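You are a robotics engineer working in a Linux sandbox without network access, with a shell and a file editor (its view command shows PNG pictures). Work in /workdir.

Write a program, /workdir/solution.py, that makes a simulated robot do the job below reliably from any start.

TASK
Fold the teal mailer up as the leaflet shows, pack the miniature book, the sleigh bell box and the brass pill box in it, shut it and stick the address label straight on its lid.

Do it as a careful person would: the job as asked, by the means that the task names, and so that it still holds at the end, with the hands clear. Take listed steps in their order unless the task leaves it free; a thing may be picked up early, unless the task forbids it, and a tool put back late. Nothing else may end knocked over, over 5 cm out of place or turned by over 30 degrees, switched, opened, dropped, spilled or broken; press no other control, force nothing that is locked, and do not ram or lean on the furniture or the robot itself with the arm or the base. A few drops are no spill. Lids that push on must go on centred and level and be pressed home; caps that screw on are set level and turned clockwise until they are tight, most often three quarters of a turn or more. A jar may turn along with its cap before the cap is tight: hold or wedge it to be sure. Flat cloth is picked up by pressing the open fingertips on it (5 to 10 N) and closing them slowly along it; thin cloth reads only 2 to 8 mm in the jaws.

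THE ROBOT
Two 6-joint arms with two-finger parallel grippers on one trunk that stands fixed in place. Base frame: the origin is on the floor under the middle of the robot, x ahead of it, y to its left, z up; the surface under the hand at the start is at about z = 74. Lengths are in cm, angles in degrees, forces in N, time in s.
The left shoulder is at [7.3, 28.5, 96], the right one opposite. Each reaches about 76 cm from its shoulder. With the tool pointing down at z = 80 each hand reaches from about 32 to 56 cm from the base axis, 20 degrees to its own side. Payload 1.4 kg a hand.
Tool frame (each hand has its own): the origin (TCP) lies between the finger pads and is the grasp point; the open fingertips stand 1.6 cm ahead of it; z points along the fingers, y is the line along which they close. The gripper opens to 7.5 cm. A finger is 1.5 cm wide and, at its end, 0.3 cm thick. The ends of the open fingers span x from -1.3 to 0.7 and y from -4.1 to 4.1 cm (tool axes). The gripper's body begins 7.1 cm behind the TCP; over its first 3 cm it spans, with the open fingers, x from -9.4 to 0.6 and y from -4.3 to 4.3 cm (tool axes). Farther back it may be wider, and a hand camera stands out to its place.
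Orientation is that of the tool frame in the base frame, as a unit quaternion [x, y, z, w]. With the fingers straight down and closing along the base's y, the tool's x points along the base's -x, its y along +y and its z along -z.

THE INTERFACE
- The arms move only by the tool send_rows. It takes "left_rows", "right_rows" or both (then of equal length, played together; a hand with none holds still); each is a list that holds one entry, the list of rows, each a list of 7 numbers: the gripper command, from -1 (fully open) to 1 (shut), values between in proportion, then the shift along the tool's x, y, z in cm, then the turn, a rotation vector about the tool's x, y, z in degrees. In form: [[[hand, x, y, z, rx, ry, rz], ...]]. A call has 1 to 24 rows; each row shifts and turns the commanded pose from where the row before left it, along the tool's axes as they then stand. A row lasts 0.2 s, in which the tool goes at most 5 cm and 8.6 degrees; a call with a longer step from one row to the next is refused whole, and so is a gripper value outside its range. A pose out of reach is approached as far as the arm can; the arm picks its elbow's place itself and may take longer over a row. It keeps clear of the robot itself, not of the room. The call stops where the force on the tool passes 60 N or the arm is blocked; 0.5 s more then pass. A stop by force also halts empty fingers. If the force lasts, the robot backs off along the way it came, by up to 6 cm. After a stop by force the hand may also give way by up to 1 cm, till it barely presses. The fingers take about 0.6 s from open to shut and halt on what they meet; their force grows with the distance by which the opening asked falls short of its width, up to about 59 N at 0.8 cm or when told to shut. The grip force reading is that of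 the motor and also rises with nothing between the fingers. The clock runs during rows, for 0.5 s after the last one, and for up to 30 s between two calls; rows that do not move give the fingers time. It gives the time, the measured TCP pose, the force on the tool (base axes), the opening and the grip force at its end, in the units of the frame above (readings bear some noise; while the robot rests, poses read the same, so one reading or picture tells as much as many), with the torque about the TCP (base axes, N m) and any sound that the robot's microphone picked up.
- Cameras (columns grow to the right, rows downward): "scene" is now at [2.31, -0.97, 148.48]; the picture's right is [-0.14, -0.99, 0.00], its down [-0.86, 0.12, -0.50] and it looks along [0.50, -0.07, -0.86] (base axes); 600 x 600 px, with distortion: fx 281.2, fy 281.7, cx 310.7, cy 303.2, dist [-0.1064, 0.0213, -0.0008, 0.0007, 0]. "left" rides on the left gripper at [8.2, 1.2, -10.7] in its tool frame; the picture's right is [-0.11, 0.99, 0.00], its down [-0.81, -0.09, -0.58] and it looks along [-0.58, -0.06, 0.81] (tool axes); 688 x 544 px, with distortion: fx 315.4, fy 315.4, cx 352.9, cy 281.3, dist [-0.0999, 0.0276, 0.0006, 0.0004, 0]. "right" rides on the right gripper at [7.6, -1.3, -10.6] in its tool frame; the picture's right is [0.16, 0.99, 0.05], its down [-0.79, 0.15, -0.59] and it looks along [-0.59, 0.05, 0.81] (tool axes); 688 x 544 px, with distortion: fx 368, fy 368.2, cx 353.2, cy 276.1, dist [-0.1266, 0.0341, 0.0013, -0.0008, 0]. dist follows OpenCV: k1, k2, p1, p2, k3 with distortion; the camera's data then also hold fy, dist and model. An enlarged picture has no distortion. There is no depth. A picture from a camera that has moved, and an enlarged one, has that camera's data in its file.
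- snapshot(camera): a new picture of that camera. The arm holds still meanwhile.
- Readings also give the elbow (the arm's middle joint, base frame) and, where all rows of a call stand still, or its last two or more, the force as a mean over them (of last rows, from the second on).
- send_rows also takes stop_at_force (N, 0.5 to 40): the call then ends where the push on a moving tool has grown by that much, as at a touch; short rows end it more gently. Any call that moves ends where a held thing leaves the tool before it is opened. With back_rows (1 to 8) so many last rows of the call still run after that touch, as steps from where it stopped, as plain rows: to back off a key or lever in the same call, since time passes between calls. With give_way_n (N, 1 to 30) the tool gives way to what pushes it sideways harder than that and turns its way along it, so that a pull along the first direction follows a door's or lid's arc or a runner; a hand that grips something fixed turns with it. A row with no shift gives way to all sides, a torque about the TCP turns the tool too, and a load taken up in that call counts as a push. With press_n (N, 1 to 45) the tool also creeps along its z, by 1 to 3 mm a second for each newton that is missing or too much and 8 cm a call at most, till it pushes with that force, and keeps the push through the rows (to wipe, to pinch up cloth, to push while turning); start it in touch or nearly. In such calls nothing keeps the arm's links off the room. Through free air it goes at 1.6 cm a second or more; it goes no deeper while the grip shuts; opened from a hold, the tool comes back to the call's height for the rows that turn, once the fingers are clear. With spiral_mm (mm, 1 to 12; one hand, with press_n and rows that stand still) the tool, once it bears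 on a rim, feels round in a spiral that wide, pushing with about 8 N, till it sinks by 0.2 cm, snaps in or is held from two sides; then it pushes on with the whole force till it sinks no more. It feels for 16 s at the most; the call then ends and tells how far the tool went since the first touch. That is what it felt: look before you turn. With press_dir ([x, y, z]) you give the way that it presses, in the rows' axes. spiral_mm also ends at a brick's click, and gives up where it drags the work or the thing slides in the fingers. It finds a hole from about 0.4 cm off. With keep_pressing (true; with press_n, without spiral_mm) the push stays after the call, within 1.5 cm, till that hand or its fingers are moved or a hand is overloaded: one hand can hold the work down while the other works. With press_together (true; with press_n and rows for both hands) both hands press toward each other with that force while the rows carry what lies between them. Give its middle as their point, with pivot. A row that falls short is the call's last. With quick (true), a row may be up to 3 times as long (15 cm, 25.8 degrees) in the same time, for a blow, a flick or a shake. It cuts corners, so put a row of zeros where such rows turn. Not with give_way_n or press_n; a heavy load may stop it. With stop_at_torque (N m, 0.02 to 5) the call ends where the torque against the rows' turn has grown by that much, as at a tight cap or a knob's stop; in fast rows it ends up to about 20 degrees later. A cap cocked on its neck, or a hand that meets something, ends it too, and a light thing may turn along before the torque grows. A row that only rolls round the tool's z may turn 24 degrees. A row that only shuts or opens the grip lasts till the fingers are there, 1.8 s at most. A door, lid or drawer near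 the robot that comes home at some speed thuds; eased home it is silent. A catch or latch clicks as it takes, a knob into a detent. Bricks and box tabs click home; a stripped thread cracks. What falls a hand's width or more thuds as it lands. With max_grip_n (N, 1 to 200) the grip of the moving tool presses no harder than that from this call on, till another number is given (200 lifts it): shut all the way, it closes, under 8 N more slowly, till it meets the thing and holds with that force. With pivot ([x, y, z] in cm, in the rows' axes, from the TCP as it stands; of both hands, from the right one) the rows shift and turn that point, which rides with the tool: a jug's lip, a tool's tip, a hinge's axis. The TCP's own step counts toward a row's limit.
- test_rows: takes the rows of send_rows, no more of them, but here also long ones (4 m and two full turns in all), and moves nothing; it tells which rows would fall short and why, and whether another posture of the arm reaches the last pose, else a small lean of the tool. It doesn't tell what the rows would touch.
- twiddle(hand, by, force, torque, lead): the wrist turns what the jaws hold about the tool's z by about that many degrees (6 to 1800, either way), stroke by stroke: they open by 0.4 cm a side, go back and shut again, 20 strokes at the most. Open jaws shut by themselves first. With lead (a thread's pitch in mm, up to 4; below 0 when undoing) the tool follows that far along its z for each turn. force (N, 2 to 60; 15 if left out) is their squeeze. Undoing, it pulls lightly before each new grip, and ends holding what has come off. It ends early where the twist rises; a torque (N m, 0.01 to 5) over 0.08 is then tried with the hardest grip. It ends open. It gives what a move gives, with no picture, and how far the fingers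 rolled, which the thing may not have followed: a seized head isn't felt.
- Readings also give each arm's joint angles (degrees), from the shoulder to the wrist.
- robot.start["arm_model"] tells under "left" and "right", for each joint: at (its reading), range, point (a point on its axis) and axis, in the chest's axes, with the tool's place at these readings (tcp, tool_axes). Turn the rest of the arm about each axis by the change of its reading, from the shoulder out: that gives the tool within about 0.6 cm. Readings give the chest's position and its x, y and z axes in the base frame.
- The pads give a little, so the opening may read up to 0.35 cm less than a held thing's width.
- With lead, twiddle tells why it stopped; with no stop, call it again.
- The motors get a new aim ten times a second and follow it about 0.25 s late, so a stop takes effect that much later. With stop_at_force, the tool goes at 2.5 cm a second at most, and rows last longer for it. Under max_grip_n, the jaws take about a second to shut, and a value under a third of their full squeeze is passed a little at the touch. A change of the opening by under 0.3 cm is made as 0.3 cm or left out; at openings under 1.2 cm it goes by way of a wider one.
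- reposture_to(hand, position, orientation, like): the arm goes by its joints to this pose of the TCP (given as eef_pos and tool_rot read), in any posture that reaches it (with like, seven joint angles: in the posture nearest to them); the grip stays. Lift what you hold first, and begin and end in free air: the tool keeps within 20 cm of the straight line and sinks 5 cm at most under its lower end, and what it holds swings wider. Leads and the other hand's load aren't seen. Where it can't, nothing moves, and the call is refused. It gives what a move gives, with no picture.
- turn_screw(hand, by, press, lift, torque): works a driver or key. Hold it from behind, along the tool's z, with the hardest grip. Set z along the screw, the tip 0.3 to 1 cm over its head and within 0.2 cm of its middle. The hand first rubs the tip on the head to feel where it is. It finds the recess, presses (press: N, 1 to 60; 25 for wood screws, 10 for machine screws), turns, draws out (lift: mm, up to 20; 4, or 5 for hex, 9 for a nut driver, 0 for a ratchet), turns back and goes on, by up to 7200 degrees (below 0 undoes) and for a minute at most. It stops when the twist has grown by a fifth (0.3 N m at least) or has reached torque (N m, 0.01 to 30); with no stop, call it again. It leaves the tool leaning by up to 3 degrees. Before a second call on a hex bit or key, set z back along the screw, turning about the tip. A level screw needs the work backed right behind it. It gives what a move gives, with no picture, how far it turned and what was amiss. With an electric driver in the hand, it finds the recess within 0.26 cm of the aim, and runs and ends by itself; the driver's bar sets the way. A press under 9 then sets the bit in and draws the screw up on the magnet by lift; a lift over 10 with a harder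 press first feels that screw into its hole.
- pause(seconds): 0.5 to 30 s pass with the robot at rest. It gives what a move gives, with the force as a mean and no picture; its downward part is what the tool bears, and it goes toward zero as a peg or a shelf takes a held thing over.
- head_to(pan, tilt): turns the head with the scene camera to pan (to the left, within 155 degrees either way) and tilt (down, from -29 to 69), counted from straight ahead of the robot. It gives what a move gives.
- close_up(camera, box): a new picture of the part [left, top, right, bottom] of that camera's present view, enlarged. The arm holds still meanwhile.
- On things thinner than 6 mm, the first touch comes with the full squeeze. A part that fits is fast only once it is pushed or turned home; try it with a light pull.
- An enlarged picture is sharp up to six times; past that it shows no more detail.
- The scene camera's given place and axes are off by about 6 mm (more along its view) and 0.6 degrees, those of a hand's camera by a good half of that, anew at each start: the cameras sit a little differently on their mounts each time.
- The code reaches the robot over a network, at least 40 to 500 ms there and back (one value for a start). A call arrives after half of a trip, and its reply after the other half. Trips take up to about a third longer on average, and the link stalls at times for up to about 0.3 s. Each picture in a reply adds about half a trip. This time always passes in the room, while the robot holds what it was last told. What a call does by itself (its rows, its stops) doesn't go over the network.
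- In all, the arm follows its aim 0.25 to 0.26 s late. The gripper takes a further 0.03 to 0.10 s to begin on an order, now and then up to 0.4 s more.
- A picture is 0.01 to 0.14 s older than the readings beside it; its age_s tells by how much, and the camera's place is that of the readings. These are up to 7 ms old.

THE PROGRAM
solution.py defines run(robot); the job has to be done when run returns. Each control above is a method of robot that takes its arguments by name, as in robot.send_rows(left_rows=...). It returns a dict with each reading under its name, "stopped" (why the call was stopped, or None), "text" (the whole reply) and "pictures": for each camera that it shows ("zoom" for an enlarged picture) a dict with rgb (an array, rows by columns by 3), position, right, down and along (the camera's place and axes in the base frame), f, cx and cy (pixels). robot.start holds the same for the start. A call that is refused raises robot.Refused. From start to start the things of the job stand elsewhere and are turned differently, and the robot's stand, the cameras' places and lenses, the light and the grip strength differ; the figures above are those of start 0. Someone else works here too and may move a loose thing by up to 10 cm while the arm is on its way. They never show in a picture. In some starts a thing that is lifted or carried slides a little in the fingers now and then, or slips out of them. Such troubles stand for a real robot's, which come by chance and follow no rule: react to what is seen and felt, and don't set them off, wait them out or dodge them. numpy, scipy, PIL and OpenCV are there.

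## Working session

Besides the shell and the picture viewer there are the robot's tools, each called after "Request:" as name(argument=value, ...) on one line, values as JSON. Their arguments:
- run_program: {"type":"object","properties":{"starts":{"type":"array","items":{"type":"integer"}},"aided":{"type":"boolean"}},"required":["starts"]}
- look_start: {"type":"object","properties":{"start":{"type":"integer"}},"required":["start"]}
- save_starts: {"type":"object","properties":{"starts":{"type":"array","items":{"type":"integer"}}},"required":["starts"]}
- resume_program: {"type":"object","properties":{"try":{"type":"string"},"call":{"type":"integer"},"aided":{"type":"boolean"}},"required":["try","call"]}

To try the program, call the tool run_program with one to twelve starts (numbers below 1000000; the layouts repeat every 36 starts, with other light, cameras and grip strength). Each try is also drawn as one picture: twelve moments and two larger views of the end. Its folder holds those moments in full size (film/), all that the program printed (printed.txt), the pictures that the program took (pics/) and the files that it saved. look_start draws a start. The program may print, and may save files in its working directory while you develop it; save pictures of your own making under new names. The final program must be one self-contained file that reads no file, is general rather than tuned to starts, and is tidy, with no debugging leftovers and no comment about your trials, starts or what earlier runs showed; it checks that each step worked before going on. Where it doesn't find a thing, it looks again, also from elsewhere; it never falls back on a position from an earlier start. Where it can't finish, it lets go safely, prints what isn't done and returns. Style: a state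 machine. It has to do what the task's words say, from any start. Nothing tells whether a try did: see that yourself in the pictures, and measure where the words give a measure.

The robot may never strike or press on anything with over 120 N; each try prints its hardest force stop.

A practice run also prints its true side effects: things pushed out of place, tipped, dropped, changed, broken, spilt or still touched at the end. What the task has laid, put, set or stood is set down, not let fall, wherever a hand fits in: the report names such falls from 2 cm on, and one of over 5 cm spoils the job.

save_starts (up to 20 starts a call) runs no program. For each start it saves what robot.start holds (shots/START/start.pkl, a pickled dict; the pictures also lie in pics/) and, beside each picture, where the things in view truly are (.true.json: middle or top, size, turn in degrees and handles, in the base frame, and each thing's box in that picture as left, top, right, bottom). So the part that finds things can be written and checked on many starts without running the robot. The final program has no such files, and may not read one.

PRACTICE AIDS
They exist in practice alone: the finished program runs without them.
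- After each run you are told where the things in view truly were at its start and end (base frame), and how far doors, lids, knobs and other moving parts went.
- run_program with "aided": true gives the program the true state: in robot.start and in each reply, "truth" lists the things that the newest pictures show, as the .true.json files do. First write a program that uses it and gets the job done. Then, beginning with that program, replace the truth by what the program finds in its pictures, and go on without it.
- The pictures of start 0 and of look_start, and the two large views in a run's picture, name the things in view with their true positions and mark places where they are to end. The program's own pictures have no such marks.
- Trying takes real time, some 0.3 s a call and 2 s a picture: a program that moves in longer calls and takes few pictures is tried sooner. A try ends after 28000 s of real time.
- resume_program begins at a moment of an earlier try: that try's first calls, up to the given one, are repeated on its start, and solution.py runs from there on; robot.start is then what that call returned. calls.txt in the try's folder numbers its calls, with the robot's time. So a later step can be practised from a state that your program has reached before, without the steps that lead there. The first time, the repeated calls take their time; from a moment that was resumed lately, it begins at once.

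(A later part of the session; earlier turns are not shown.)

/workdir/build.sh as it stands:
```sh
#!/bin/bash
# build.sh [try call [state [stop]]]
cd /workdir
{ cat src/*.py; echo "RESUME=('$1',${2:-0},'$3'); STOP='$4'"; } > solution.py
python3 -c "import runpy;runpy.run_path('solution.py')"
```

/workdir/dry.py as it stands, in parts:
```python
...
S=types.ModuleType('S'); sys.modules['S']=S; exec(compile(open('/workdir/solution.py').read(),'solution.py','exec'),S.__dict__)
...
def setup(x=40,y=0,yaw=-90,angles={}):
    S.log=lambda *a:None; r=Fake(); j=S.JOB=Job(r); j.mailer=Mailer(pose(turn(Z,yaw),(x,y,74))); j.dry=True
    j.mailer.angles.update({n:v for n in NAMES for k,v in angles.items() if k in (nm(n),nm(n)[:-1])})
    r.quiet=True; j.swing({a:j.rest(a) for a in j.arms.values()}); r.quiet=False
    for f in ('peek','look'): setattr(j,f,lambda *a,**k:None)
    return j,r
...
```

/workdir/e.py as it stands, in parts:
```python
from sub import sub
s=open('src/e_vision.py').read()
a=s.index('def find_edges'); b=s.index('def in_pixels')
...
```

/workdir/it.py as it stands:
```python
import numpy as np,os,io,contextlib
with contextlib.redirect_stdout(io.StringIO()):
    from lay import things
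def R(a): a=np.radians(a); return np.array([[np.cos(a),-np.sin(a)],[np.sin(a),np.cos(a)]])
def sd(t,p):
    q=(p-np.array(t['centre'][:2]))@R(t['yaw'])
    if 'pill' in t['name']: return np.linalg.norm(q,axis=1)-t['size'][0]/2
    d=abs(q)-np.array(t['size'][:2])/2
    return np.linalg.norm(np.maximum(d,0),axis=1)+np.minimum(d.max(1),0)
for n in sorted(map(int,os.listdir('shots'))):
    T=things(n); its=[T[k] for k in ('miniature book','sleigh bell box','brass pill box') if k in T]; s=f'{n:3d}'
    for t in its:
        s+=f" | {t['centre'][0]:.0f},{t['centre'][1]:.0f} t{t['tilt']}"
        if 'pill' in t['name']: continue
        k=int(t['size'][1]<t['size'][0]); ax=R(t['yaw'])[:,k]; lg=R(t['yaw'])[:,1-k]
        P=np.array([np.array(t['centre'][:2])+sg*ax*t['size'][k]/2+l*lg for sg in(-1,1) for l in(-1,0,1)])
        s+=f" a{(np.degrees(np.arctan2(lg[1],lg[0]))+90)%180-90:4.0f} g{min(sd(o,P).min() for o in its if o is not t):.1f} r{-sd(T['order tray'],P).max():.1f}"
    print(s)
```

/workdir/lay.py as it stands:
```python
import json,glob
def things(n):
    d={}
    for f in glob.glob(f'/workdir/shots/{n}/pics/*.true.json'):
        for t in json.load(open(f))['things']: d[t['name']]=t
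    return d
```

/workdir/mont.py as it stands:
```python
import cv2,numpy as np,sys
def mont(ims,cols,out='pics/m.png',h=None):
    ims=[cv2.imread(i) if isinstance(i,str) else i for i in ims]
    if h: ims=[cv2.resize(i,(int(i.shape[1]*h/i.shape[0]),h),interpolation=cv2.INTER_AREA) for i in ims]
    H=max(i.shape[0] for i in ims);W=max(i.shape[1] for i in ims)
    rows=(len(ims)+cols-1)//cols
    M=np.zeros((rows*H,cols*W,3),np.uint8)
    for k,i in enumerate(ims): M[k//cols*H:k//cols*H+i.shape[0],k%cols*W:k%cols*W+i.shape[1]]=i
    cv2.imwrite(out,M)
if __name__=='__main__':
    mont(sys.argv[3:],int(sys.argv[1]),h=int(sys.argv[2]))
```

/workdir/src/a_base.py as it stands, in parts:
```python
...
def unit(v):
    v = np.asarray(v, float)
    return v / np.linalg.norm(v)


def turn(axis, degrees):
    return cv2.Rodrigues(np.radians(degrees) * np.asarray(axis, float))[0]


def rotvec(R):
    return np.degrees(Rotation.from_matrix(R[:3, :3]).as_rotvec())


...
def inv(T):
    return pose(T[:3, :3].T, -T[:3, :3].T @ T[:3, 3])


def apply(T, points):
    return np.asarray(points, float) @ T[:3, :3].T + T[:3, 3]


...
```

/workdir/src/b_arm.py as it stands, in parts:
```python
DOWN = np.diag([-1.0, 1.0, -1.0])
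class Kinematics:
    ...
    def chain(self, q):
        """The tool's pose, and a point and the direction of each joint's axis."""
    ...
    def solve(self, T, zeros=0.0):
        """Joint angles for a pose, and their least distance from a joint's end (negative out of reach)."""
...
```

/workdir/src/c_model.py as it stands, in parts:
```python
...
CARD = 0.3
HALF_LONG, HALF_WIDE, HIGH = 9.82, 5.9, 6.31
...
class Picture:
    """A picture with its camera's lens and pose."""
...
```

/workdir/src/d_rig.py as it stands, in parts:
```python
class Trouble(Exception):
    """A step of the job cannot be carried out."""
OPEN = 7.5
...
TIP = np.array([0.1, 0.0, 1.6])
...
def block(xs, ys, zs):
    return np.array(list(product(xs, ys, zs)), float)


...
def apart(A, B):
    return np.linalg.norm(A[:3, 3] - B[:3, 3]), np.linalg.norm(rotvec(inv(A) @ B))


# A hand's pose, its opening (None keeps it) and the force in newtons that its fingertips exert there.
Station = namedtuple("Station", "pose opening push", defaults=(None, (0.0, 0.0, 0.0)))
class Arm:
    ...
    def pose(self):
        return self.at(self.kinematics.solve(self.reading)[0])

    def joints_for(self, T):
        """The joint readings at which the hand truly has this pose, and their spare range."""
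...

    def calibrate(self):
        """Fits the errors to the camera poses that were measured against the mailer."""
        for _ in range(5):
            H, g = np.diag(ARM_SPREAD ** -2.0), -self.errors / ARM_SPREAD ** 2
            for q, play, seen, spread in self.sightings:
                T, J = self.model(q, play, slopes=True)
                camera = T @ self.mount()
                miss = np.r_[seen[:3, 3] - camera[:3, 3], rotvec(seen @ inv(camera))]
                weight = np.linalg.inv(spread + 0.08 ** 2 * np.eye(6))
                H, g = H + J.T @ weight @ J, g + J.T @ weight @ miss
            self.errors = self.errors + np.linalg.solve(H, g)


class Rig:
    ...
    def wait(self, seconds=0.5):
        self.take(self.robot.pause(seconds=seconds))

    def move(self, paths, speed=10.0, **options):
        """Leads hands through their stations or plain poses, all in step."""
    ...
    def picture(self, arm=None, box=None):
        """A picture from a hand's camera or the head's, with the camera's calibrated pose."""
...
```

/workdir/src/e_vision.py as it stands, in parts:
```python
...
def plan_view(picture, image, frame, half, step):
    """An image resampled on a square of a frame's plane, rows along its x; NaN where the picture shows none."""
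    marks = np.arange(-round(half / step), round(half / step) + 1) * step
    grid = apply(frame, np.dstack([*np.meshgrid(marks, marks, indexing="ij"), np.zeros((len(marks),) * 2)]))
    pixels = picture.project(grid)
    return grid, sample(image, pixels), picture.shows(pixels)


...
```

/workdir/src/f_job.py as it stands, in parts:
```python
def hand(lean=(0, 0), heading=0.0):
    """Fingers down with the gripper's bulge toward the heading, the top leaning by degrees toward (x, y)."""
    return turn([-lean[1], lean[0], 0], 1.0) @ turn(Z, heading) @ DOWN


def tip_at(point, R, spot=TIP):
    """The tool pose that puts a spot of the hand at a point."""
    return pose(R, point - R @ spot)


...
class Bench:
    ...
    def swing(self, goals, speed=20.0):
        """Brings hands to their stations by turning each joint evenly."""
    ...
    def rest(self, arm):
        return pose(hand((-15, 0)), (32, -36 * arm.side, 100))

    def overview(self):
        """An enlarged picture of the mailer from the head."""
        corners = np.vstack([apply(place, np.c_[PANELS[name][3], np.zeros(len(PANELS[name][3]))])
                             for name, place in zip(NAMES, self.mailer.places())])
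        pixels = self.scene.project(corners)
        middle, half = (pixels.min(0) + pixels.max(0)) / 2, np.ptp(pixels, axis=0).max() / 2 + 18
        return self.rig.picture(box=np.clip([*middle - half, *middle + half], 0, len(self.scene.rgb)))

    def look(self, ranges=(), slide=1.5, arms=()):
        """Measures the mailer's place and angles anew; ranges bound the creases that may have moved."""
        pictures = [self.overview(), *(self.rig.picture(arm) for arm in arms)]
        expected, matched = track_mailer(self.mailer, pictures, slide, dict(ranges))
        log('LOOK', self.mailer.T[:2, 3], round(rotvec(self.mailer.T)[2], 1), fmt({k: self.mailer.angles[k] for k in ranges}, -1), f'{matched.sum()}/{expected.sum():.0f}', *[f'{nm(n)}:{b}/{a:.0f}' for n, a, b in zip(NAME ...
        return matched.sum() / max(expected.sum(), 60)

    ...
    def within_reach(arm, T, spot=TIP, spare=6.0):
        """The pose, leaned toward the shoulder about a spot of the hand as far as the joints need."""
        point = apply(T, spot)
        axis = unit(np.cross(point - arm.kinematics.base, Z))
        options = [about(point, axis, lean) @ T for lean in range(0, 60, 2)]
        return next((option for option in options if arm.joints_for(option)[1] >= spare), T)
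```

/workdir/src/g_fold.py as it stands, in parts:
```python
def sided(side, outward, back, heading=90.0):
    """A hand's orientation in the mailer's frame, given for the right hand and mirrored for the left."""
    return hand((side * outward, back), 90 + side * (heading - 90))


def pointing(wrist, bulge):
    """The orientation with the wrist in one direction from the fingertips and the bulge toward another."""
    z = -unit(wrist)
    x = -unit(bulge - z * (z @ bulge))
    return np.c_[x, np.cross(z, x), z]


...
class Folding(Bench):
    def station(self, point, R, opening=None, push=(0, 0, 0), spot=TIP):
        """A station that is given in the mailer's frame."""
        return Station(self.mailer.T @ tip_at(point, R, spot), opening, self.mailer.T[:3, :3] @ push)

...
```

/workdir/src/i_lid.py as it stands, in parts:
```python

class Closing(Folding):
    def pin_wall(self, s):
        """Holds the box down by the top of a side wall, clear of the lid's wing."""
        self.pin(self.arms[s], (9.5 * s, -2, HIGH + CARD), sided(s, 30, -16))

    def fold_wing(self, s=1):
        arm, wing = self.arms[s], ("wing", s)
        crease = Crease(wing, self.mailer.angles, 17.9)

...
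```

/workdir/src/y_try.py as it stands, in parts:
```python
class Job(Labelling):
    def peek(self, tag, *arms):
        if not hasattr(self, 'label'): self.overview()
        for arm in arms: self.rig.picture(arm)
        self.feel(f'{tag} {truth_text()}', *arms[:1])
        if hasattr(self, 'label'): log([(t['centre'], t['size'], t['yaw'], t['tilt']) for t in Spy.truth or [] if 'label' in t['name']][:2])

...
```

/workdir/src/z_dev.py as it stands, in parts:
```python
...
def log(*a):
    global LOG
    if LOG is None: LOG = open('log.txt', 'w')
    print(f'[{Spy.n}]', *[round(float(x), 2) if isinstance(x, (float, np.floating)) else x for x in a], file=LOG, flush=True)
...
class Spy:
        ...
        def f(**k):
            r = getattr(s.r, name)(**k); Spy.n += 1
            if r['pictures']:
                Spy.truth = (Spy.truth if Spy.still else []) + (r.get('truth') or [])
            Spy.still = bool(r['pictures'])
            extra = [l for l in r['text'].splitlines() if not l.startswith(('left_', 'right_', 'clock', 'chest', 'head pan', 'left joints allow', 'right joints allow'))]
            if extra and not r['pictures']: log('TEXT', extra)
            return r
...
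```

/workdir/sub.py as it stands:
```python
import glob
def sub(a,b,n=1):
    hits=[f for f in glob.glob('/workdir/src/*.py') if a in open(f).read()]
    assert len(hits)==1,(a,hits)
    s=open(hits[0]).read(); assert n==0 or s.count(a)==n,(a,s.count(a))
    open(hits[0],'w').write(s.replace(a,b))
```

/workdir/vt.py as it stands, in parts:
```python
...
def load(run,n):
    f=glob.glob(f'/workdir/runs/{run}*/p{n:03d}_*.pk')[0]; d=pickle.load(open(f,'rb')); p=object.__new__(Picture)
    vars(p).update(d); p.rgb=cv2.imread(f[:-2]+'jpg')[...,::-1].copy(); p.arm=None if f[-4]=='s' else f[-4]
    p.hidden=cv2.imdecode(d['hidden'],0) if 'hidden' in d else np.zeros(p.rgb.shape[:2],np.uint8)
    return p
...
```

```bash
cd /workdir && sed -i "s/r{-sd(T\['order tray'\],P).max():.1f}/r{-sd(T.get('order tray',t),P).max():.1f}/" it.py && python3 it.py | tail -31; cat > it2.py <<'E'
from dry import *
from lay import things
out=[]
for n in range(36):
    s=pickle.load(open(f'shots/{n}/start.pkl','rb')); T=things(n)
    c=np.mean([T[k]['centre'] for k in ('miniature book','sleigh bell box','brass pill box') if k in T] or [[40,-40,75]],0)
    best=None
    for cam in ('right','scene'):
        p=Picture(s['pictures'][cam]); g,v,seen=plan_view(p,p.rgb,pose(turn(Z,180),c),13,.15)
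        if seen.mean()>.8 or cam=='scene': out.append(v[...,::-1]); break
cv2.imwrite('pics/m.png',np.vstack([np.hstack(out[i:i+9]) for i in range(0,36,9)]))
E
python3 it2.py
```

```text
  5 | 39,-25 t0 a  66 g4.2 r-0.0 | 54,-28 t0 a -64 g1.9 r-0.0 | 47,-28 t0
  6 | 31,-24 t0 a  87 g2.6 r1.1 | 47,-26 t0 a  81 g3.7 r0.7 | 39,-23 t0
  7 | 38,-40 t0 a  84 g4.7 r1.2 | 51,-35 t0 a  70 g1.9 r2.7 | 45,-34 t0
  8 | 42,-31 t0 a -38 g4.1 r-0.0 | 53,-40 t0 a   5 g2.6 r-0.0 | 48,-35 t0
  9 | 31,-17 t0 a  55 g2.4 r2.3 | 43,-25 t0 a -31 g3.7 r3.6 | 38,-20 t0
 10 | 34,-52 t0 a -83 g4.2 r3.0 | 34,-39 t0 a -18 g1.5 r2.0 | 33,-45 t0
 11 | 55,-24 t0 a  52 g2.2 r-0.0 | 43,-18 t0 a  67 g2.0 r-0.0 | 48,-23 t0
 12 | 44,-45 t0 a  18 g4.0 r3.2 | 57,-44 t0 a -65 g1.6 r3.1 | 51,-44 t0
 13 | 37,-26 t0 a  19 g3.1 r0.0 | 44,-37 t0 a  27 g1.5 r-0.0 | 43,-31 t0
 14 | 58,-19 t0 a -77 g1.3 r-0.0 | 46,-25 t0 a -29 g2.6 r0.0 | 52,-22 t0
 15 | 30,-33 t0 a -75 g4.3 r3.7 | 32,-45 t0 a  -6 g1.6 r3.6 | 34,-40 t0
 16 | 37,-50 t0 a  72 g3.6 r1.4 | 25,-41 t0 a  55 g1.9 r2.0 | 31,-44 t0
 17 | 38,-32 t0 a  59 g2.2 r3.7 | 51,-37 t0 a  48 g3.0 r2.3 | 45,-33 t0
 18 | 45,-24 t0 a  42 g1.7 r1.7 | 54,-34 t0 a  29 g2.4 r1.0 | 49,-28 t0
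 19 | 34,-43 t0 a  -6 g1.3 r3.8 | 34,-30 t0 a -37 g2.6 r2.1 | 33,-37 t0
 20 | 42,-32 t0 a -88 g2.6 r2.1 | 57,-37 t0 a  88 g4.0 r1.6 | 49,-32 t0
 21 | 34,-31 t0 a -19 g2.0 r3.4 | 32,-44 t0 a  -8 g2.2 r1.9 | 33,-38 t0
 22 | 60,-34 t0 a  74 g3.9 r1.5 | 46,-36 t0 a  55 g1.8 r2.5 | 52,-37 t0
 23 | 57,-23 t0 a -85 g2.0 r-0.0 | 44,-22 t0 a  77 g1.9 r-0.0 | 51,-21 t0
 24 | 40,-41 t0 a   1 g2.5 r1.6 | 40,-27 t0 a  -4 g1.5 r2.0 | 39,-33 t0
 25 | 41,-26 t0 a  -6 g3.9 r-0.0 | 43,-41 t0 a  16 g3.7 r-0.0 | 40,-34 t0
 26 | 40,-35 t0 a   7 g3.7 r-0.0 | 40,-51 t0 a  13 g2.3 r-0.0 | 41,-44 t0
 27 | 45,-41 t0 a  35 g5.5 r0.0 | 31,-46 t0 a -61 g2.0 r-0.0 | 37,-44 t0
 28 | 48,-34 t0 a  54 g4.1 r-0.0 | 62,-41 t0 a  47 g1.4 r0.0 | 57,-37 t0
 29 | 54,-46 t0 a  24 g1.5 r1.4 | 51,-33 t0 a  13 g3.0 r1.6 | 52,-41 t0
 30 | 51,-31 t0 a  33 g1.7 r2.6 | 43,-19 t0 a -75 g4.4 r3.3 | 47,-26 t0
 31 | 37,-18 t0 a -68 g1.6 r1.5 | 50,-16 t0 a -90 g2.5 r2.2 | 43,-14 t0
 32 | 32,-44 t0 a -32 g2.2 r-0.0 | 38,-33 t0 a -40 g1.7 r-0.0 | 34,-37 t0
 33 | 31,-49 t0 a -88 g5.0 r3.3 | 32,-33 t0 a -90 g4.7 r3.7 | 32,-41 t0
 34 | 25,-53 t0 a -59 g2.4 r-0.0 | 37,-46 t0 a -72 g2.0 r-0.0 | 31,-48 t0
 35 | 30,-30 t0 a  89 g1.4 r2.6 | 42,-31 t0 a  89 g1.4 r3.1 | 36,-29 t0
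```

View /workdir/pics/m.png

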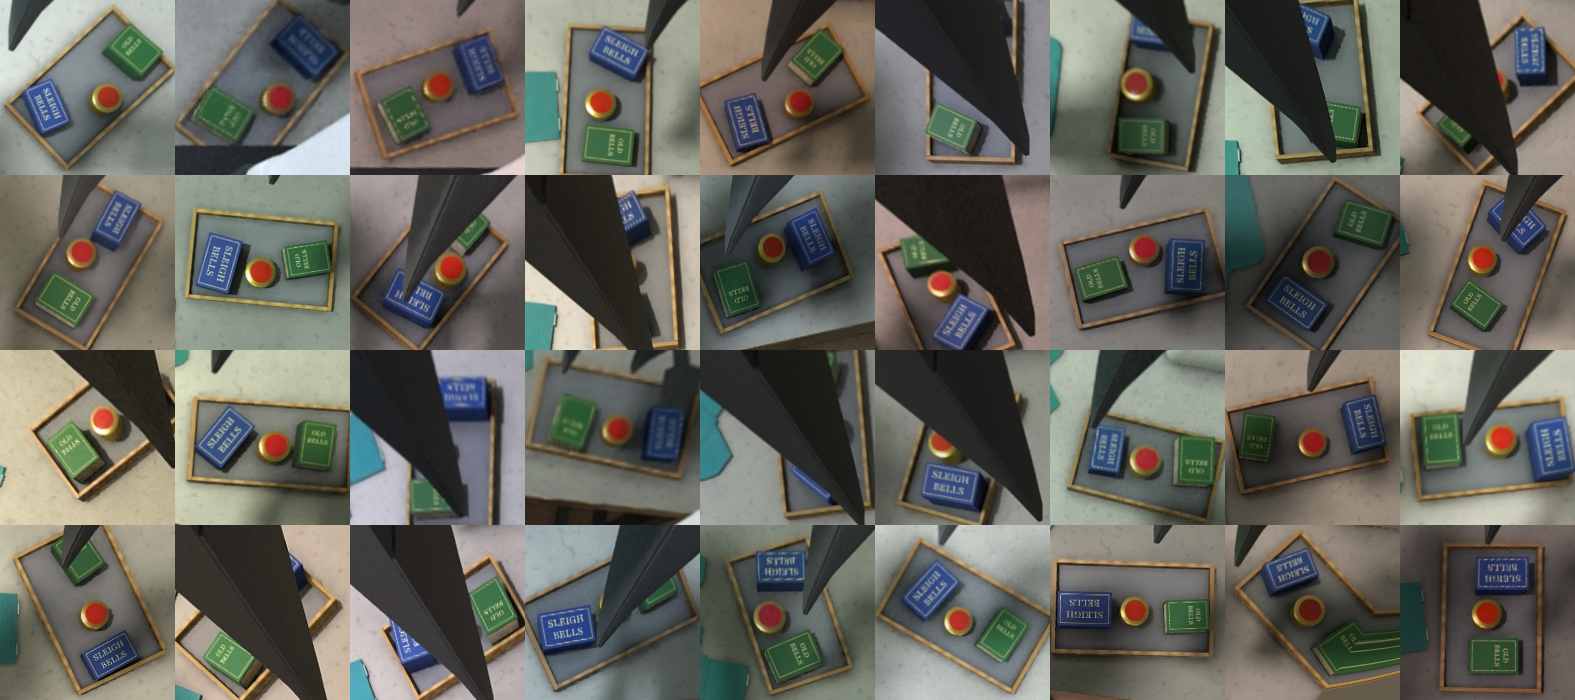

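```bash
cd /workdir && python3 - <<'E'
from sub import sub
sub('''    def calibrate(self):
        """Fits the errors to''','''    def room(self, T, obstacles=()):
        """About how many cm a pose keeps from the joints' ends, the chest and (frame, corners) obstacles."""
        q, spare = self.joints_for(T)
        gaps = [spare / 3]
        for place, boxes in ((T, [CHEST, *obstacles]), (self.kinematics.chain(q)[0], [CHEST])):
            joints = self.kinematics.chain(self.kinematics.solve(place)[0])[1]
            balls = np.vstack([apply(place, [self.camera_at, *block((-8, -4.4, -1), (-3.5, 3.5), (-8,))]), joints[2:5]])
            for frame, corners in boxes:
                local = apply(inv(frame), balls)
                gaps += [*np.linalg.norm(local - np.clip(local, corners[0], corners[-1]), axis=1) - ([2] * 7 + [4] * 3)]
        return min(gaps)

    def calibrate(self):
        """Fits the errors to''')
sub('''# A hand's pose, its opening''','''CHEST = np.eye(4), block((-12, 16), (-42, 42), (87, 90))

# A hand's pose, its opening''')
open('src/e_vision.py','a').write('''

# A thing to pack: its top's hue in degrees with its tolerance, least saturation, that patch's size, its height.
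Thing = namedtuple("Thing", "name hue hue_range saturation long wide high")
PILL_BOX = Thing("pill box", 0, 20, 0.55, 3.0, 3.0, 1.7)
BOOK = Thing("book", 112, 38, 0.22, 6.8, 5.0, 1.6)
BELL_BOX = Thing("sleigh bell box", 228, 24, 0.4, 7.5, 4.8, 2.0)


def colour_of(picture, thing):
    """The pixels that have a thing's colour, once the cast of the picture's grey parts is taken out."""
    image = cv2.GaussianBlur(picture.rgb.astype(np.float32), (0, 0), 0.7) + 1
    grey = image[(image.min(2) > 0.65 * image.max(2)) & (image.min(2) > 45)]
    image *= np.median(grey.mean(1, keepdims=True) / grey, axis=0) if len(grey) else 1
    hue, saturation, value = cv2.cvtColor(image, cv2.COLOR_RGB2HSV).transpose(2, 0, 1)
    return np.uint8((np.abs((hue - thing.hue + 180) % 360 - 180) < thing.hue_range)
                    & (saturation > thing.saturation) & (saturation * value > 12))


def find_thing(picture, thing, frame, half, step):
    """The pose (x along its length) and width of a thing's top in a frame's plane, or None."""
    grid, mask, seen = plan_view(picture, colour_of(picture, thing), frame, half, step)
    mask = cv2.morphologyEx(mask * seen, cv2.MORPH_CLOSE, np.ones((round(0.25 / step) * 2 + 1,) * 2))
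    mask = cv2.morphologyEx(mask, cv2.MORPH_OPEN, np.ones((round(0.5 / step) * 2 + 1,) * 2))
    best, least = None, 0.8
    for outline in cv2.findContours(mask, cv2.RETR_EXTERNAL, cv2.CHAIN_APPROX_SIMPLE)[0]:
        middle, sides, yaw = cv2.minAreaRect(np.float32(outline[:, 0, ::-1] - len(grid) // 2) * step)
        misfit = np.abs(np.log((np.sort(sides) + step) / [thing.wide, thing.long])).sum()
        if misfit < least:
            best, least = (frame @ pose(turn(Z, yaw + 90 * (sides[1] > sides[0])), (*middle, 0)), min(sides) + step), misfit
    return best
''')
open('src/h_pack.py','w').write('''

class Packing(Folding):
    def spot(self, thing):
        """Where the head sees a thing's top, in the box or on the table; None if it does not."""
        top = pose(p=(0, 0, thing.high + 0.5))
        found = (find_thing(self.overview(), thing, self.mailer.T @ top, 10, 0.15)
                 or find_thing(self.rig.picture(), thing, pose(p=(42, -30, self.table)) @ top, 34, 0.25))
        return found and found[0]

    def box_solids(self):
        return [(self.mailer.T, block((-10, 10), (-6, 6), (0, HIGH + CARD))),
                (self.mailer.T, block((-14, 14), (5.5, 6.5), (HIGH, 24)))]

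    def pick(self, thing, top, closing=None):
        """Grips a thing across its width, or a round one along a direction; gives the hand's lean or None."""
        arm, solids = self.rig.right, self.box_solids()
        for _ in range(3):
            heading = math.degrees(math.atan2(*(top[:3, 3] - arm.kinematics.base)[1::-1]))
            views = [tip_at(top[:3, 3] + 17 * Z, turn(Z, heading + skew) @ hand((-lean, 0)), arm.camera_at)
                     for lean in (28, 40, 55) for skew in (0, -30, -60, -85)]
            self.swing({arm: (max(views, key=lambda T: min(arm.room(T, solids), 3)), OPEN)})
            self.rig.wait()
            found = find_thing(self.rig.picture(arm), thing, top, 14, 0.08)
            if not found:
                return None
            moved, (top, width) = apart(top, found[0])[0], found
            log(thing.name, top[:3, 3], rotvec(top)[2], width, moved, [(t['centre'], t['yaw'], t['size']) for t in Spy.truth if thing.name in t['name']])
            if moved < 3:
                break
        if closing is not None:
            top, width = pose(pointing(Z, np.cross(closing, Z)) @ DOWN, top[:3, 3]), 5.0
        foot = np.r_[top[:2, 3], self.table + 0.5]

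        def grasp(heading, lean, tilt, lift=0.0):
            R = top[:3, :3] @ turn(Z, heading) @ turn(X, tilt) @ hand((-lean, 0))
            return tip_at(foot + (lift + 0.9) * Z, R, TIP - 0.8 * Z)

        def merit(option):
            room = min(arm.room(grasp(*option, lift), solids) for lift in (0, 4))
            return min(room, 2.5) + 0.01 * option[1] - 0.08 * abs(option[2]) + 0.001 * room

        option = max(product((0, 180), (24, 16, 8, 0, -8), (0, -5, 5, -10, 10)), key=merit)
        log(option, merit(option))
        self.swing({arm: (grasp(*option, 4), min(width + 1.6, OPEN))})
        self.rig.move({arm: [grasp(*option, 1), Station(grasp(*option, -0.3), None, -2.5 * Z)]}, 3)
        lift = (arm.pose() - grasp(*option))[2, 3]
        self.peek(('down', round(lift, 2)), arm)
        if lift < 1.3:
            self.rig.move({arm: [grasp(*option, lift), *[Station(grasp(*option, lift + 0.1), 0.0)] * 7]}, max_grip_n=10)
        self.rig.move({arm: [grasp(*option, 4)]}, 4)
        self.peek('lifted', arm)
        return option[1] if lift < 1.3 and 3.3 < arm.opening < 6 else None

    def stow(self, thing, side, inner, lean):
        """Sets the held thing on the box's floor: in the middle, or on a side with its inner face at a place."""
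        arm, width = self.rig.right, self.rig.right.opening + 0.1
        droop = 0.55 * thing.long * math.sin(math.radians(32 - lean))

        def at(out, lift, tilt=14, opening=None, force=0.0):
            point = (side * (inner + width / 2 + out), 1.2 if side else -1.9, CARD + 0.9 + 0.04 * tilt * abs(side) + lift)
            return self.station(point, turn(Y, -side * tilt) @ sided(1, 0, -32), opening, -force * Z, TIP - 0.8 * Z)

        over = at(0.6, HIGH + 1.5 + droop)
        here = apply(inv(self.mailer.T), arm.aim[:3, 3])
        beside = pose(p=self.mailer.T[:3, 0] * (min(here[0], 19) - side * (inner + width / 2))) @ at(0, 3 + droop, 0).pose
        self.rig.move({arm: [beside, pose(p=5 * Z) @ beside, over]})
        if arm.opening < 3:
            return
        self.peek('over', arm)
        self.rig.move({arm: [at(0.6, 1 + droop), at(0.6, 0, force=2), at(0, 0, 8, force=1.5)]}, 3)
        self.peek('set', arm)
        self.rig.move({arm: [at(0, 0, 8, width + 0.6)] * 4 + [at(0, 2.5, 8), at(-0.5, HIGH + 3, 8)]}, 4, max_grip_n=200)
        self.peek('out', arm)

    def pack(self):
        arm, inner = self.rig.right, 2.3
        self.table = self.mailer.T[2, 3]
        self.look({"lid": (-20, 30)})
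        ends = [self.spot(thing) for thing in (BOOK, BELL_BOX)]
        across = Y if any(end is None for end in ends) else np.cross(ends[0][:3, 3] - ends[1][:3, 3], Z)
        for thing, side in ((PILL_BOX, 0), (BELL_BOX, -1), (BOOK, 1)):
            for _ in range(3):
                top = self.spot(thing)
                if top is None:
                    raise Trouble(f"the {thing.name} is not to be seen")
                place = apply(inv(self.mailer.T), top[:3, 3])
                log('at', thing.name, place)
                if (np.abs(place[:2]) < (8, 5)).all():
                    break
                lean = self.pick(thing, top, None if side else across)
                if lean is not None:
                    inner = inner if side else arm.opening / 2 + 0.1
                    self.stow(thing, side, inner, lean)
                self.swing({arm: (self.rest(arm), OPEN)})
                self.look()
            else:
                raise Trouble(f"the {thing.name} does not go into the box")
        return "fold_wing"
''')
sub("class Closing(Folding)","class Closing(Packing)")
E
./build.sh 038_start15 367 pack fold_wing
cat > t3.py <<'E'
from dry import *
from lay import things
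NM={'pill box':'brass pill box','book':'miniature book','sleigh bell box':'sleigh bell box'}
for n in range(36):
    s=pickle.load(open(f'shots/{n}/start.pkl','rb')); T=things(n); p=Picture(s['pictures']['scene']); out=''
    for th in (PILL_BOX,BOOK,BELL_BOX):
        t=T[NM[th.name]]; f=find_thing(p,th,pose(p=(42,-30,t['centre'][2]+.9)),34,.25)
        out+=' -' if f is None else f" {np.linalg.norm(f[0][:2,3]-t['centre'][:2]):.0f}"
    print(n,':',out,end=' |')
E
python3 t3.py
```

```text
0 :  1 - 2 |1 :  1 0 1 |2 :  0 0 1 |3 :  1 2 2 |4 :  1 - 1 |5 :  1 1 2 |6 :  1 1 0 |7 :  1 1 1 |8 :  1 1 1 |9 :  - - - |10 :  1 1 1 |11 :  - 1 3 |12 :  1 1 1 |13 :  - 1 1 |14 :  0 0 1 |15 :  1 1 0 |16 :  0 0 0 |17 :  1 1 2 |18 :  2 2 3 |19 :  0 1 1 |20 :  0 0 1 |21 :  1 1 1 |22 :  0 1 1 |23 :  1 1 1 |24 :  0 0 1 |25 :  0 0 0 |26 :  - 1 3 |27 :  1 2 2 |28 :  3 3 4 |29 :  2 2 3 |30 :  - - 1 |31 :  2 2 - |32 :  1 1 2 |33 :  1 1 1 |34 :  - 0 - |35 :  1 1 1 |
```

```bash
cd /workdir && python3 - <<'E'
from sub import sub
sub("return pose(hand((-15, 0)), (32, -36 * arm.side, 100))","return pose(hand((-15, 0)), (31, -44 * arm.side, 100))")
E
./build.sh 038_start15 367 pack fold_wing
cat > t4.py <<'E'
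from dry import *
from lay import things
NM={'pill box':'brass pill box','book':'miniature book','sleigh bell box':'sleigh bell box'}
for n in map(int,sys.argv[1:]):
  T=things(n)
  for th,side in ((PILL_BOX,0),(BELL_BOX,-1),(BOOK,1)):
    j,r=setup(40,max(-7,max(T[k]['centre'][1] for k in NM.values())+20),-90,dict(front=90,back=90,FE=90,BE=90,O=90,T=90,I=90)); j.table=74; Spy.truth=[]
    t=T[NM[th.name]]; top=pose(turn(Z,t['yaw']+90*(t['size'][1]>t['size'][0])),(*t['centre'][:2],76.4))
    S.find_thing=lambda *a:(top,5); j.rig.picture=lambda *a:0
    S.log=lambda *a: len(a)==2 and (a[1]<2.5 or len(sys.argv)<3) and print(n,th.name,a[0],round(a[1],1))
    r.quiet=len(sys.argv)>2
    try:
        j.pick(th,top,None if side else np.cross(np.subtract(T['miniature book']['centre'],T['sleigh bell box']['centre']),Z))
        if len(sys.argv)<3: j.rig.right.opening=j.rig.right.grip=5; j.stow(th,side,2.3,8)
    except Trouble as e: print(n,th.name,e)
E
python3 t4.py 15; python3 t4.py $(seq 0 35)
```

```text
15 pill box (0, 24, 0) 2.7
stow:1364 card=0.2(Rcarr/front)
stow:1366 card=0.2(Rcarr/front)
15 sleigh bell box (0, 24, 0) 2.7
pick:1338 chest=2.2(Rcam)
pick:1339 chest=2.3(cmd Rcam)
pick:1344 chest=2.2(Rcam)
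stow:1360 chest=2.0(cmd Rcam) card=0.1(Rcarr/tuck)
stow:1360 card=0.1(Rcarr/tuck)
stow:1364 card=0.1(Rcarr/lid)
stow:1366 card=0.1(Rcarr/lid)
15 book (180, 24, 0) 2.7
stow:1360 card=0.1(Rcarr/tuck)
stow:1364 card=0.1(Rcarr/lid)
stow:1366 card=0.1(Rcarr/lid)
1 pill box (0, -8, 0) 2.2
2 book (180, -8, 0) 2.4
5 sleigh bell box (0, -8, 0) 2.4
5 book (180, 24, 0) 2.5
6 pill box (0, 24, 5) 2.3
11 sleigh bell box (0, 24, 0) 2.3
14 book (0, 24, -5) 2.3
18 book (0, 24, 10) -0.2
22 book (0, 24, -5) 2.3
24 sleigh bell box (180, 24, 5) 2.1
25 book (180, 24, 10) 1.9
28 sleigh bell box (0, 24, -5) 2.3
31 pill box (0, 24, 10) 1.5
31 sleigh bell box (0, 24, 0) 2.2
```

```bash
cd /workdir && python3 - <<'E'
from sub import sub
sub("droop = 0.55 * thing.long * math.sin(math.radians(32 - lean))","depth, back = (0.9, 35) if side else (-1.8, 26)\n        droop = 0.55 * thing.long * math.sin(math.radians(back - lean))")
sub("1.2 if side else -1.9, CARD","depth, CARD")
sub("sided(1, 0, -32), opening","sided(1, 0, -back), opening")
E
./build.sh 038_start15 367 pack fold_wing; python3 t4.py 15
```

```text
15 pill box (0, 24, 0) 2.7
15 sleigh bell box (0, 24, 0) 2.7
pick:1338 chest=2.2(Rcam)
pick:1339 chest=2.3(cmd Rcam)
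pick:1344 chest=2.2(Rcam)
stow:1361 chest=1.9(cmd Rcam)
15 book (180, 24, 0) 2.7
```

Request:
resume_program(try="038_start15", call=367, aided=true)

```text
start 15: the program ran to its end; ended at 754 s after 26 calls; force stops 0; side effects: none; picture: runs/071_start15/film.png
truly, at the start (base frame, cm): teal mailer middle [42.3, 0.6, 74.4], turned -102.0 degrees; miniature book middle [30.2, -32.8, 75.7], turned 15.0 degrees; teal mailer inside top [42.7, 0.6, 74.5], turned -102.0 degrees; sleigh bell box middle [31.5, -45.4, 75.8], turned -6.0 degrees; brass pill box middle [34.5, -39.5, 75.7], turned -63.0 degrees; address label middle [44.6, 35.9, 81.7], turned -89.0 degrees; order tray middle [32.0, -39.6, 74.9], turned -169.0 degrees; teal mailer right inner wall middle [38.1, -18.8, 74.4], turned to 0.0 degrees (shut 90.0, open 0.0); label feeder middle [48.3, 35.9, 78.0], turned -89.0 degrees; teal mailer right wall top middle [38.8, -15.5, 74.4], turned to 0.0 degrees (shut 90.0, open 0.0); teal mailer right front ear middle [31.0, -9.3, 74.4], turned to -0.0 degrees (shut 90.0, open 0.0); teal mailer right outer wall middle [39.6, -12.1, 74.4], turned to -0.0 degrees (shut 90.0, open 0.0); teal mailer left inner wall middle [46.5, 20.1, 74.4], turned to 0.0 degrees (shut 90.0, open 0.0); teal mailer right back ear middle [48.5, -13.1, 74.4], turned to 0.0 degrees (shut 90.0, open 0.0); teal mailer left front ear middle [36.2, 14.4, 74.4], turned to -0.0 degrees (shut 90.0, open 0.0); mailing carton left flap middle [62.1, 33.3, 83.6], turned to 7.0 degrees (shut -90.0, open 60.0)
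truly, at the end (base frame, cm): teal mailer middle [40.4, -7.1, 74.4], turned -90.0 degrees; miniature book middle [30.2, -32.8, 75.7], turned 15.0 degrees; teal mailer inside top [40.8, -7.1, 74.5], turned -90.0 degrees; sleigh bell box middle [31.5, -45.4, 75.8], turned -6.0 degrees; brass pill box middle [34.5, -39.5, 75.7], turned -63.0 degrees; address label middle [44.6, 35.9, 81.7], turned -89.0 degrees; order tray middle [32.0, -39.6, 74.9], turned -169.0 degrees; label feeder middle [48.3, 35.9, 78.0], turned -89.0 degrees; teal mailer right lid wing middle [46.4, -18.1, 86.5], turned to 2.0 degrees (shut 90.0, open 0.0); teal mailer right wall top middle [40.4, -16.6, 80.7], turned to 93.8 degrees (shut 90.0, open 0.0); mailing carton left flap middle [63.9, 32.8, 83.6], turned to 7.0 degrees (shut -90.0, open 60.0); teal mailer right front ear middle [37.1, -16.6, 77.4], turned to 89.5 degrees (shut 90.0, open 0.0); teal mailer right outer wall middle [40.4, -16.9, 77.6], turned to 89.6 degrees (shut 90.0, open 0.0); teal mailer right inner wall middle [40.4, -16.2, 77.6], turned to 85.5 degrees (shut 90.0, open 0.0); teal mailer right back ear middle [43.7, -16.6, 77.4], turned to 89.5 degrees (shut 90.0, open 0.0); teal mailer left lid wing middle [46.5, 4.0, 86.5], turned to 0.1 degrees (shut 90.0, open 0.0)
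truly, parts that move: teal mailer right inner wall turns from 90 (shut) to 0 (open) degrees: 0 at the start, 0 to 109.3 on the way, 85.5 at the end; teal mailer right wall top turns from 90 (shut) to 0 (open) degrees: 0 at the start, 0 to 97.9 on the way, 93.8 at the end; teal mailer right front ear turns from 90 (shut) to 0 (open) degrees: -0 at the start, -5.4 to 158.4 on the way, 89.5 at the end; teal mailer right outer wall turns from 90 (shut) to 0 (open) degrees: -0 at the start, -1.2 to 90.5 on the way, 89.6 at the end; teal mailer left inner wall turns from 90 (shut) to 0 (open) degrees: 0 at the start, 0 to 110.8 on the way, 85.8 at the end; teal mailer right back ear turns from 90 (shut) to 0 (open) degrees: 0 at the start, -2.4 to 161.6 on the way, 89.5 at the end; teal mailer left front ear turns from 90 (shut) to 0 (open) degrees: -0 at the start, -5.4 to 161.1 on the way, 89.5 at the end; mailing carton left flap turns from -90 (shut) to 60 (open) degrees: 7 at the start, 7 to 7 on the way, 7 at the end
```

```bash
cd /workdir && ./lg 50 200
```

```text
12:30:24
runs/071_start15
[367] STATE pack cpu 0.9
[368] LOOK [39.94 -6.88] -89.5 lid=-0 378/511 lid:2/4 | true  @40.4,-7.1,-90
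[374] at pill box [32.33 -5.95  2.2 ]
[379] LOOK [39.93 -6.88] -89.5  360/481 | true  @40.4,-7.1,-90
[381] at pill box [32.32 -5.95  2.2 ]
[386] LOOK [39.94 -6.89] -89.5  360/480 | true  @40.4,-7.1,-90
[388] at pill box [32.32 -5.96  2.2 ]
[393] LOOK [39.94 -6.88] -89.5  367/483 | true  @40.4,-7.1,-90
[393] Traceback (most recent call last):
  File "solution.py", line 1675, in run
    state = getattr(job, state)()
  File "solution.py", line 1392, in pack
    raise Trouble(f"the {thing.name} does not go into the box")
<run_path>.Trouble: the pill box does not go into the box
```

```bash
cd /workdir && python3 mont.py 3 400 runs/071_start15/p3{74_s,77_r}.jpg; head -30 vt.py
```

```text
import sys,types,pickle,glob,time
S=types.ModuleType('S'); sys.modules['S']=S; exec(compile(open('/workdir/solution.py').read(),'solution.py','exec'),S.__dict__)
from S import *
S.log=print
from mont import mont
def ang(**a): return {n:v for n in NAMES for k,v in a.items() if k in (nm(n),nm(n)[:-1])}
def load(run,n):
    f=glob.glob(f'/workdir/runs/{run}*/p{n:03d}_*.pk')[0]; d=pickle.load(open(f,'rb')); p=object.__new__(Picture)
    vars(p).update(d); p.rgb=cv2.imread(f[:-2]+'jpg')[...,::-1].copy(); p.arm=None if f[-4]=='s' else f[-4]
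    p.hidden=cv2.imdecode(d['hidden'],0) if 'hidden' in d else np.zeros(p.rgb.shape[:2],np.uint8)
    return p
def mailer_of(p):
    m=Mailer(p.M[0].copy()); m.angles.update(p.M[1]); return m
def draw(p,m,scale=1):
    im=cv2.resize(np.where(p.hidden[...,None]>0,p.rgb[...,::-1]//2+np.uint8([60,0,60]),p.rgb[...,::-1]),None,fx=scale,fy=scale).copy()
    for x in visible_rim(p,m.places())[2]: cv2.circle(im,tuple(int(round((v+.5)*scale-.5)) for v in x),1,(0,0,255),-1)
    return im
def show(m,e=None,k=None):
    print(m.T[:3,3],round(rotvec(m.T)[2],1),fmt(m.angles),'' if e is None else ' '.join(f'{nm(n)}:{int(b)}/{int(a)}' for n,a,b in zip(NAMES,e,k) if a))
```

View /workdir/pics/m.png

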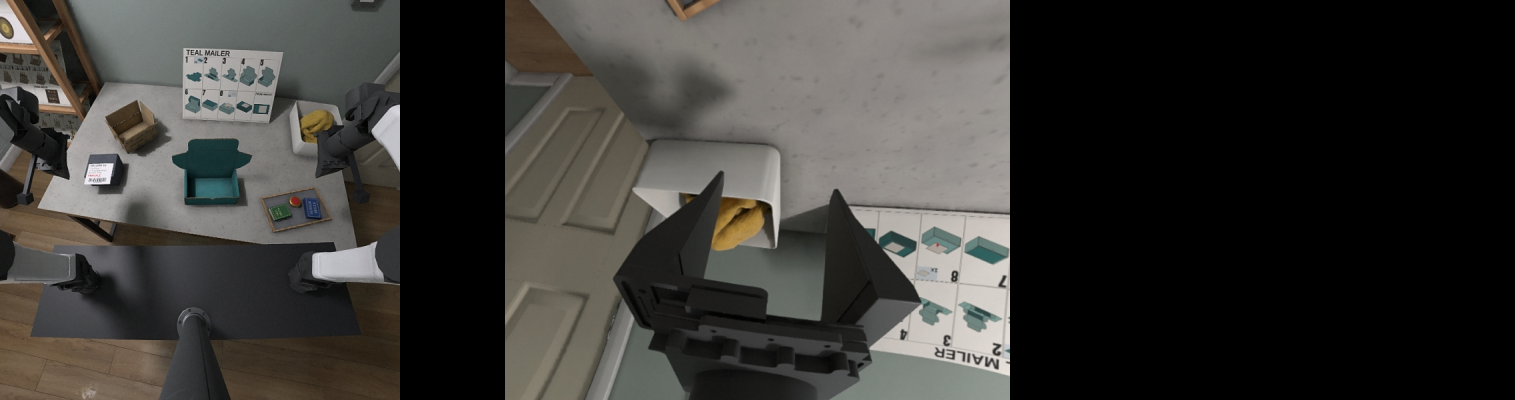

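```bash
cd /workdir && python3 - <<'E'
from sub import sub
sub('''            heading = math.degrees(math.atan2(*(top[:3, 3] - arm.kinematics.base)[1::-1]))
            views = [tip_at(top[:3, 3] + 17 * Z, turn(Z, heading + skew) @ hand((-lean, 0)), arm.camera_at)
                     for lean in (28, 40, 55) for skew in (0, -30, -60, -85)]
            self.swing({arm: (max(views, key=lambda T: min(arm.room(T, solids), 3)), OPEN)})
''','''            views = [self.within_reach(arm, top @ tip_at(0, turn(Z, heading) @ hand((20, 0)), IN_VIEW), IN_VIEW, 10)
                     for heading in (0, 180, 30, 210, -30, 150, 60, 240, -60, 120, 90, -90)]
            view = max(views, key=lambda T: min(arm.room(T, solids), 3) - round(10 * T[2, :3] @ unit(IN_VIEW - arm.camera_at), 1))
            self.swing({arm: (view, OPEN)})
''')
sub("class Packing(Folding):","IN_VIEW = np.array([2.0, 0.0, 8.0])\n\n\nclass Packing(Folding):")
E
./build.sh 038_start15 367 pack fold_wing; python3 t4.py 15
```

```text
15 pill box (0, 24, 0) 2.7
15 sleigh bell box (0, 24, 0) 2.7
pick:1341 chest=2.2(Rcam)
pick:1342 chest=2.3(cmd Rcam)
pick:1347 chest=2.2(Rcam)
stow:1364 chest=1.9(cmd Rcam)
15 book (180, 24, 0) 2.7
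pick:1341 chest=-0.8(cmd Rcam)
```

Request:
resume_program(try="038_start15", call=367, aided=true)

```text
start 15: the program ran to its end; ended at 857 s after 83 calls; force stops 0; side effects: none; picture: runs/072_start15/film.png
truly, at the start (base frame, cm): teal mailer middle [42.3, 0.6, 74.4], turned -102.0 degrees; miniature book middle [30.2, -32.8, 75.7], turned 15.0 degrees; teal mailer inside top [42.7, 0.6, 74.5], turned -102.0 degrees; sleigh bell box middle [31.5, -45.4, 75.8], turned -6.0 degrees; brass pill box middle [34.5, -39.5, 75.7], turned -63.0 degrees; address label middle [44.6, 35.9, 81.7], turned -89.0 degrees; order tray middle [32.0, -39.6, 74.9], turned -169.0 degrees; teal mailer right inner wall middle [38.1, -18.8, 74.4], turned to 0.0 degrees (shut 90.0, open 0.0); label feeder middle [48.3, 35.9, 78.0], turned -89.0 degrees; teal mailer right wall top middle [38.8, -15.5, 74.4], turned to 0.0 degrees (shut 90.0, open 0.0); teal mailer right front ear middle [31.0, -9.3, 74.4], turned to -0.0 degrees (shut 90.0, open 0.0); teal mailer right outer wall middle [39.6, -12.1, 74.4], turned to -0.0 degrees (shut 90.0, open 0.0); teal mailer left inner wall middle [46.5, 20.1, 74.4], turned to 0.0 degrees (shut 90.0, open 0.0); teal mailer right back ear middle [48.5, -13.1, 74.4], turned to 0.0 degrees (shut 90.0, open 0.0); teal mailer left front ear middle [36.2, 14.4, 74.4], turned to -0.0 degrees (shut 90.0, open 0.0); mailing carton left flap middle [62.1, 33.3, 83.6], turned to 7.0 degrees (shut -90.0, open 60.0)
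truly, at the end (base frame, cm): teal mailer middle [42.4, -7.7, 74.4], turned -90.0 degrees; miniature book middle [42.8, -12.7, 75.4], turned 91.0 degrees; teal mailer inside top [42.8, -7.7, 74.5], turned -90.0 degrees; sleigh bell box middle [43.1, -2.8, 75.5], turned 2.0 degrees; brass pill box middle [40.0, -7.9, 75.4], turned 24.0 degrees; address label middle [44.6, 35.9, 81.7], turned -89.0 degrees; order tray middle [32.0, -39.7, 74.9], turned -168.0 degrees; label feeder middle [48.3, 35.9, 78.0], turned -89.0 degrees; teal mailer right lid wing middle [48.5, -18.7, 86.5], turned to 2.0 degrees (shut 90.0, open 0.0); teal mailer right wall top middle [42.5, -17.2, 80.7], turned to 93.8 degrees (shut 90.0, open 0.0); mailing carton left flap middle [63.9, 32.8, 83.6], turned to 7.0 degrees (shut -90.0, open 60.0); teal mailer right outer wall middle [42.5, -17.5, 77.6], turned to 89.6 degrees (shut 90.0, open 0.0); teal mailer right inner wall middle [42.5, -16.8, 77.6], turned to 85.5 degrees (shut 90.0, open 0.0); teal mailer right back ear middle [45.8, -17.2, 77.4], turned to 89.5 degrees (shut 90.0, open 0.0); mailing carton front flap middle [63.2, 21.2, 83.5], turned to 33.5 degrees (shut -90.0, open 60.0); teal mailer left lid wing middle [48.6, 3.4, 86.5], turned to 0.1 degrees (shut 90.0, open 0.0)
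truly, parts that move: teal mailer right inner wall turns from 90 (shut) to 0 (open) degrees: 0 at the start, 0 to 85.5 on the way, 85.5 at the end; teal mailer right wall top turns from 90 (shut) to 0 (open) degrees: 0 at the start, 0 to 93.8 on the way, 93.8 at the end; teal mailer right front ear turns from 90 (shut) to 0 (open) degrees: -0 at the start, -0 to 89.5 on the way, 89.5 at the end; teal mailer right outer wall turns from 90 (shut) to 0 (open) degrees: -0 at the start, -0 to 89.6 on the way, 89.6 at the end; teal mailer left inner wall turns from 90 (shut) to 0 (open) degrees: 0 at the start, 0 to 85.8 on the way, 85.8 at the end; teal mailer right back ear turns from 90 (shut) to 0 (open) degrees: 0 at the start, 0 to 89.5 on the way, 89.5 at the end; teal mailer left front ear turns from 90 (shut) to 0 (open) degrees: -0 at the start, -0 to 89.5 on the way, 89.5 at the end; mailing carton left flap turns from -90 (shut) to 60 (open) degrees: 7 at the start, 7 to 7 on the way, 7 at the end
```

```bash
cd /workdir && ./lg 50 200
```

```text
12:34:00
runs/072_start15
[367] STATE pack cpu 0.42
[368] LOOK [39.94 -6.89] -89.5 lid=-0 377/511 lid:2/4 | true  @40.4,-7.1,-90
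[374] at pill box [32.32 -5.94  2.2 ]
[377] pill box [ 34.13 -39.73  76.85] -90.0 3.04 0.49 [([34.5, -39.5, 75.7], -63.0, [4.5, 4.5, 1.7])]
[377] (0, 24, 0) 2.75
[381] ('down', np.float64(0.04))  @40.4,-7.1,-90 | [33.11 -6.37  0.73] [ 0.6  0.6 -6.2] 6.58 [23.5  1.4]
[385] lifted  @40.4,-7.1,-90 | [33.23 -5.97  4.62] [-0.7 -0.1  0.8] 4.39 [23.7  1.7]
[389] over  @40.4,-7.1,-90 | [ 0.13 -1.38  8.08] [ 0.1 -0.2  1.1] 4.39 [ 0.2 24.8]
[392] set  @40.5,-7.0,-90 | [ 0.05 -1.74  0.58] [-0.2  0.4 -2.7] 4.39 [ 0.2 25.1]
[395] out  @40.5,-6.9,-90 | [-0.07 -1.55  9.59] [-0.1 -0.7  1. ] 5.08 [ 0.2 25.3]
[397] LOOK [40.63 -7.04] -89.0  353/475 | true  @41.1,-7.2,-89
[398] at pill box [ 0.23 -2.63  2.2 ]
[400] at sleigh bell box [ 37.29 -10.33   2.5 ]
[403] sleigh bell box [ 31.05 -45.75  77.15] -4.97 5.28 1.26 [([31.4, -45.4, 75.8], -6.0, [7.9, 5.1, 1.9])]
[403] (0, 24, 0) 2.7
[407] ('down', np.float64(0.03))  @41.1,-7.2,-89 | [ 38.45 -10.08   0.73] [ 0.8  1.8 -8.3] 6.87 [ 2.2 22.9]
[411] lifted  @41.1,-7.2,-89 | [38.5  -9.94  4.45] [-0.3 -0.7  2.5] 5.0 [ 2.2 23.1]
[415] over  @41.1,-7.2,-89 | [-5.19  1.3   9.25] [-0.  -0.2  1.2] 5.0 [-10.6  32.3]
[418] set  @41.2,-7.2,-90 | [-5.34  1.19  0.97] [ 0.8  0.4 -1.7] 5.0 [-7.6 32.7]
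[421] out  @41.1,-6.9,-90 | [-4.6   1.24  9.99] [ 0.1 -0.3  0.8] 5.7 [-6.6 32.7]
[423] LOOK [41.89 -7.26] -90.2  345/482 | true  @42.3,-7.5,-91
[424] at sleigh bell box [-4.78  0.36  2.5 ]
[426] at book [ 25.36 -11.68   2.1 ]
[429] book [ 29.99 -33.13  76.75] -74.05 5.12 0.56 [([30.4, -32.8, 75.7], 15.0, [5.0, 6.9, 1.7])]
[429] (0, 24, 0) 2.75
[433] ('down', np.float64(-0.03))  @42.3,-7.5,-91 | [ 26.48 -11.84   0.65] [ 0.4  0.8 -6.5] 6.66 [22.7  6.1]
[437] lifted  @42.3,-7.5,-91 | [ 26.35 -11.64   4.47] [-0.9 -0.5  2.7] 5.03 [22.8  6.4]
[440] over  @42.3,-7.5,-91 | [6.08 1.29 9.38] [ 0.1 -1.1  1.5] 5.03 [11.2 32.7]
[443] set  @42.4,-7.4,-90 | [5.03 1.34 0.91] [-0.6 -0.1 -1.8] 5.03 [ 6.9 32.9]
[446] out  @42.4,-7.7,-90 | [4.64 1.48 9.86] [ 0.2 -1.2  1.9] 5.73 [ 6.4 32.8]
[448] LOOK [42.01 -7.5 ] -89.4  346/478 | true  @42.4,-7.7,-90
[449] at book [4.95 0.15 2.1 ]
[450] END fold_wing
```

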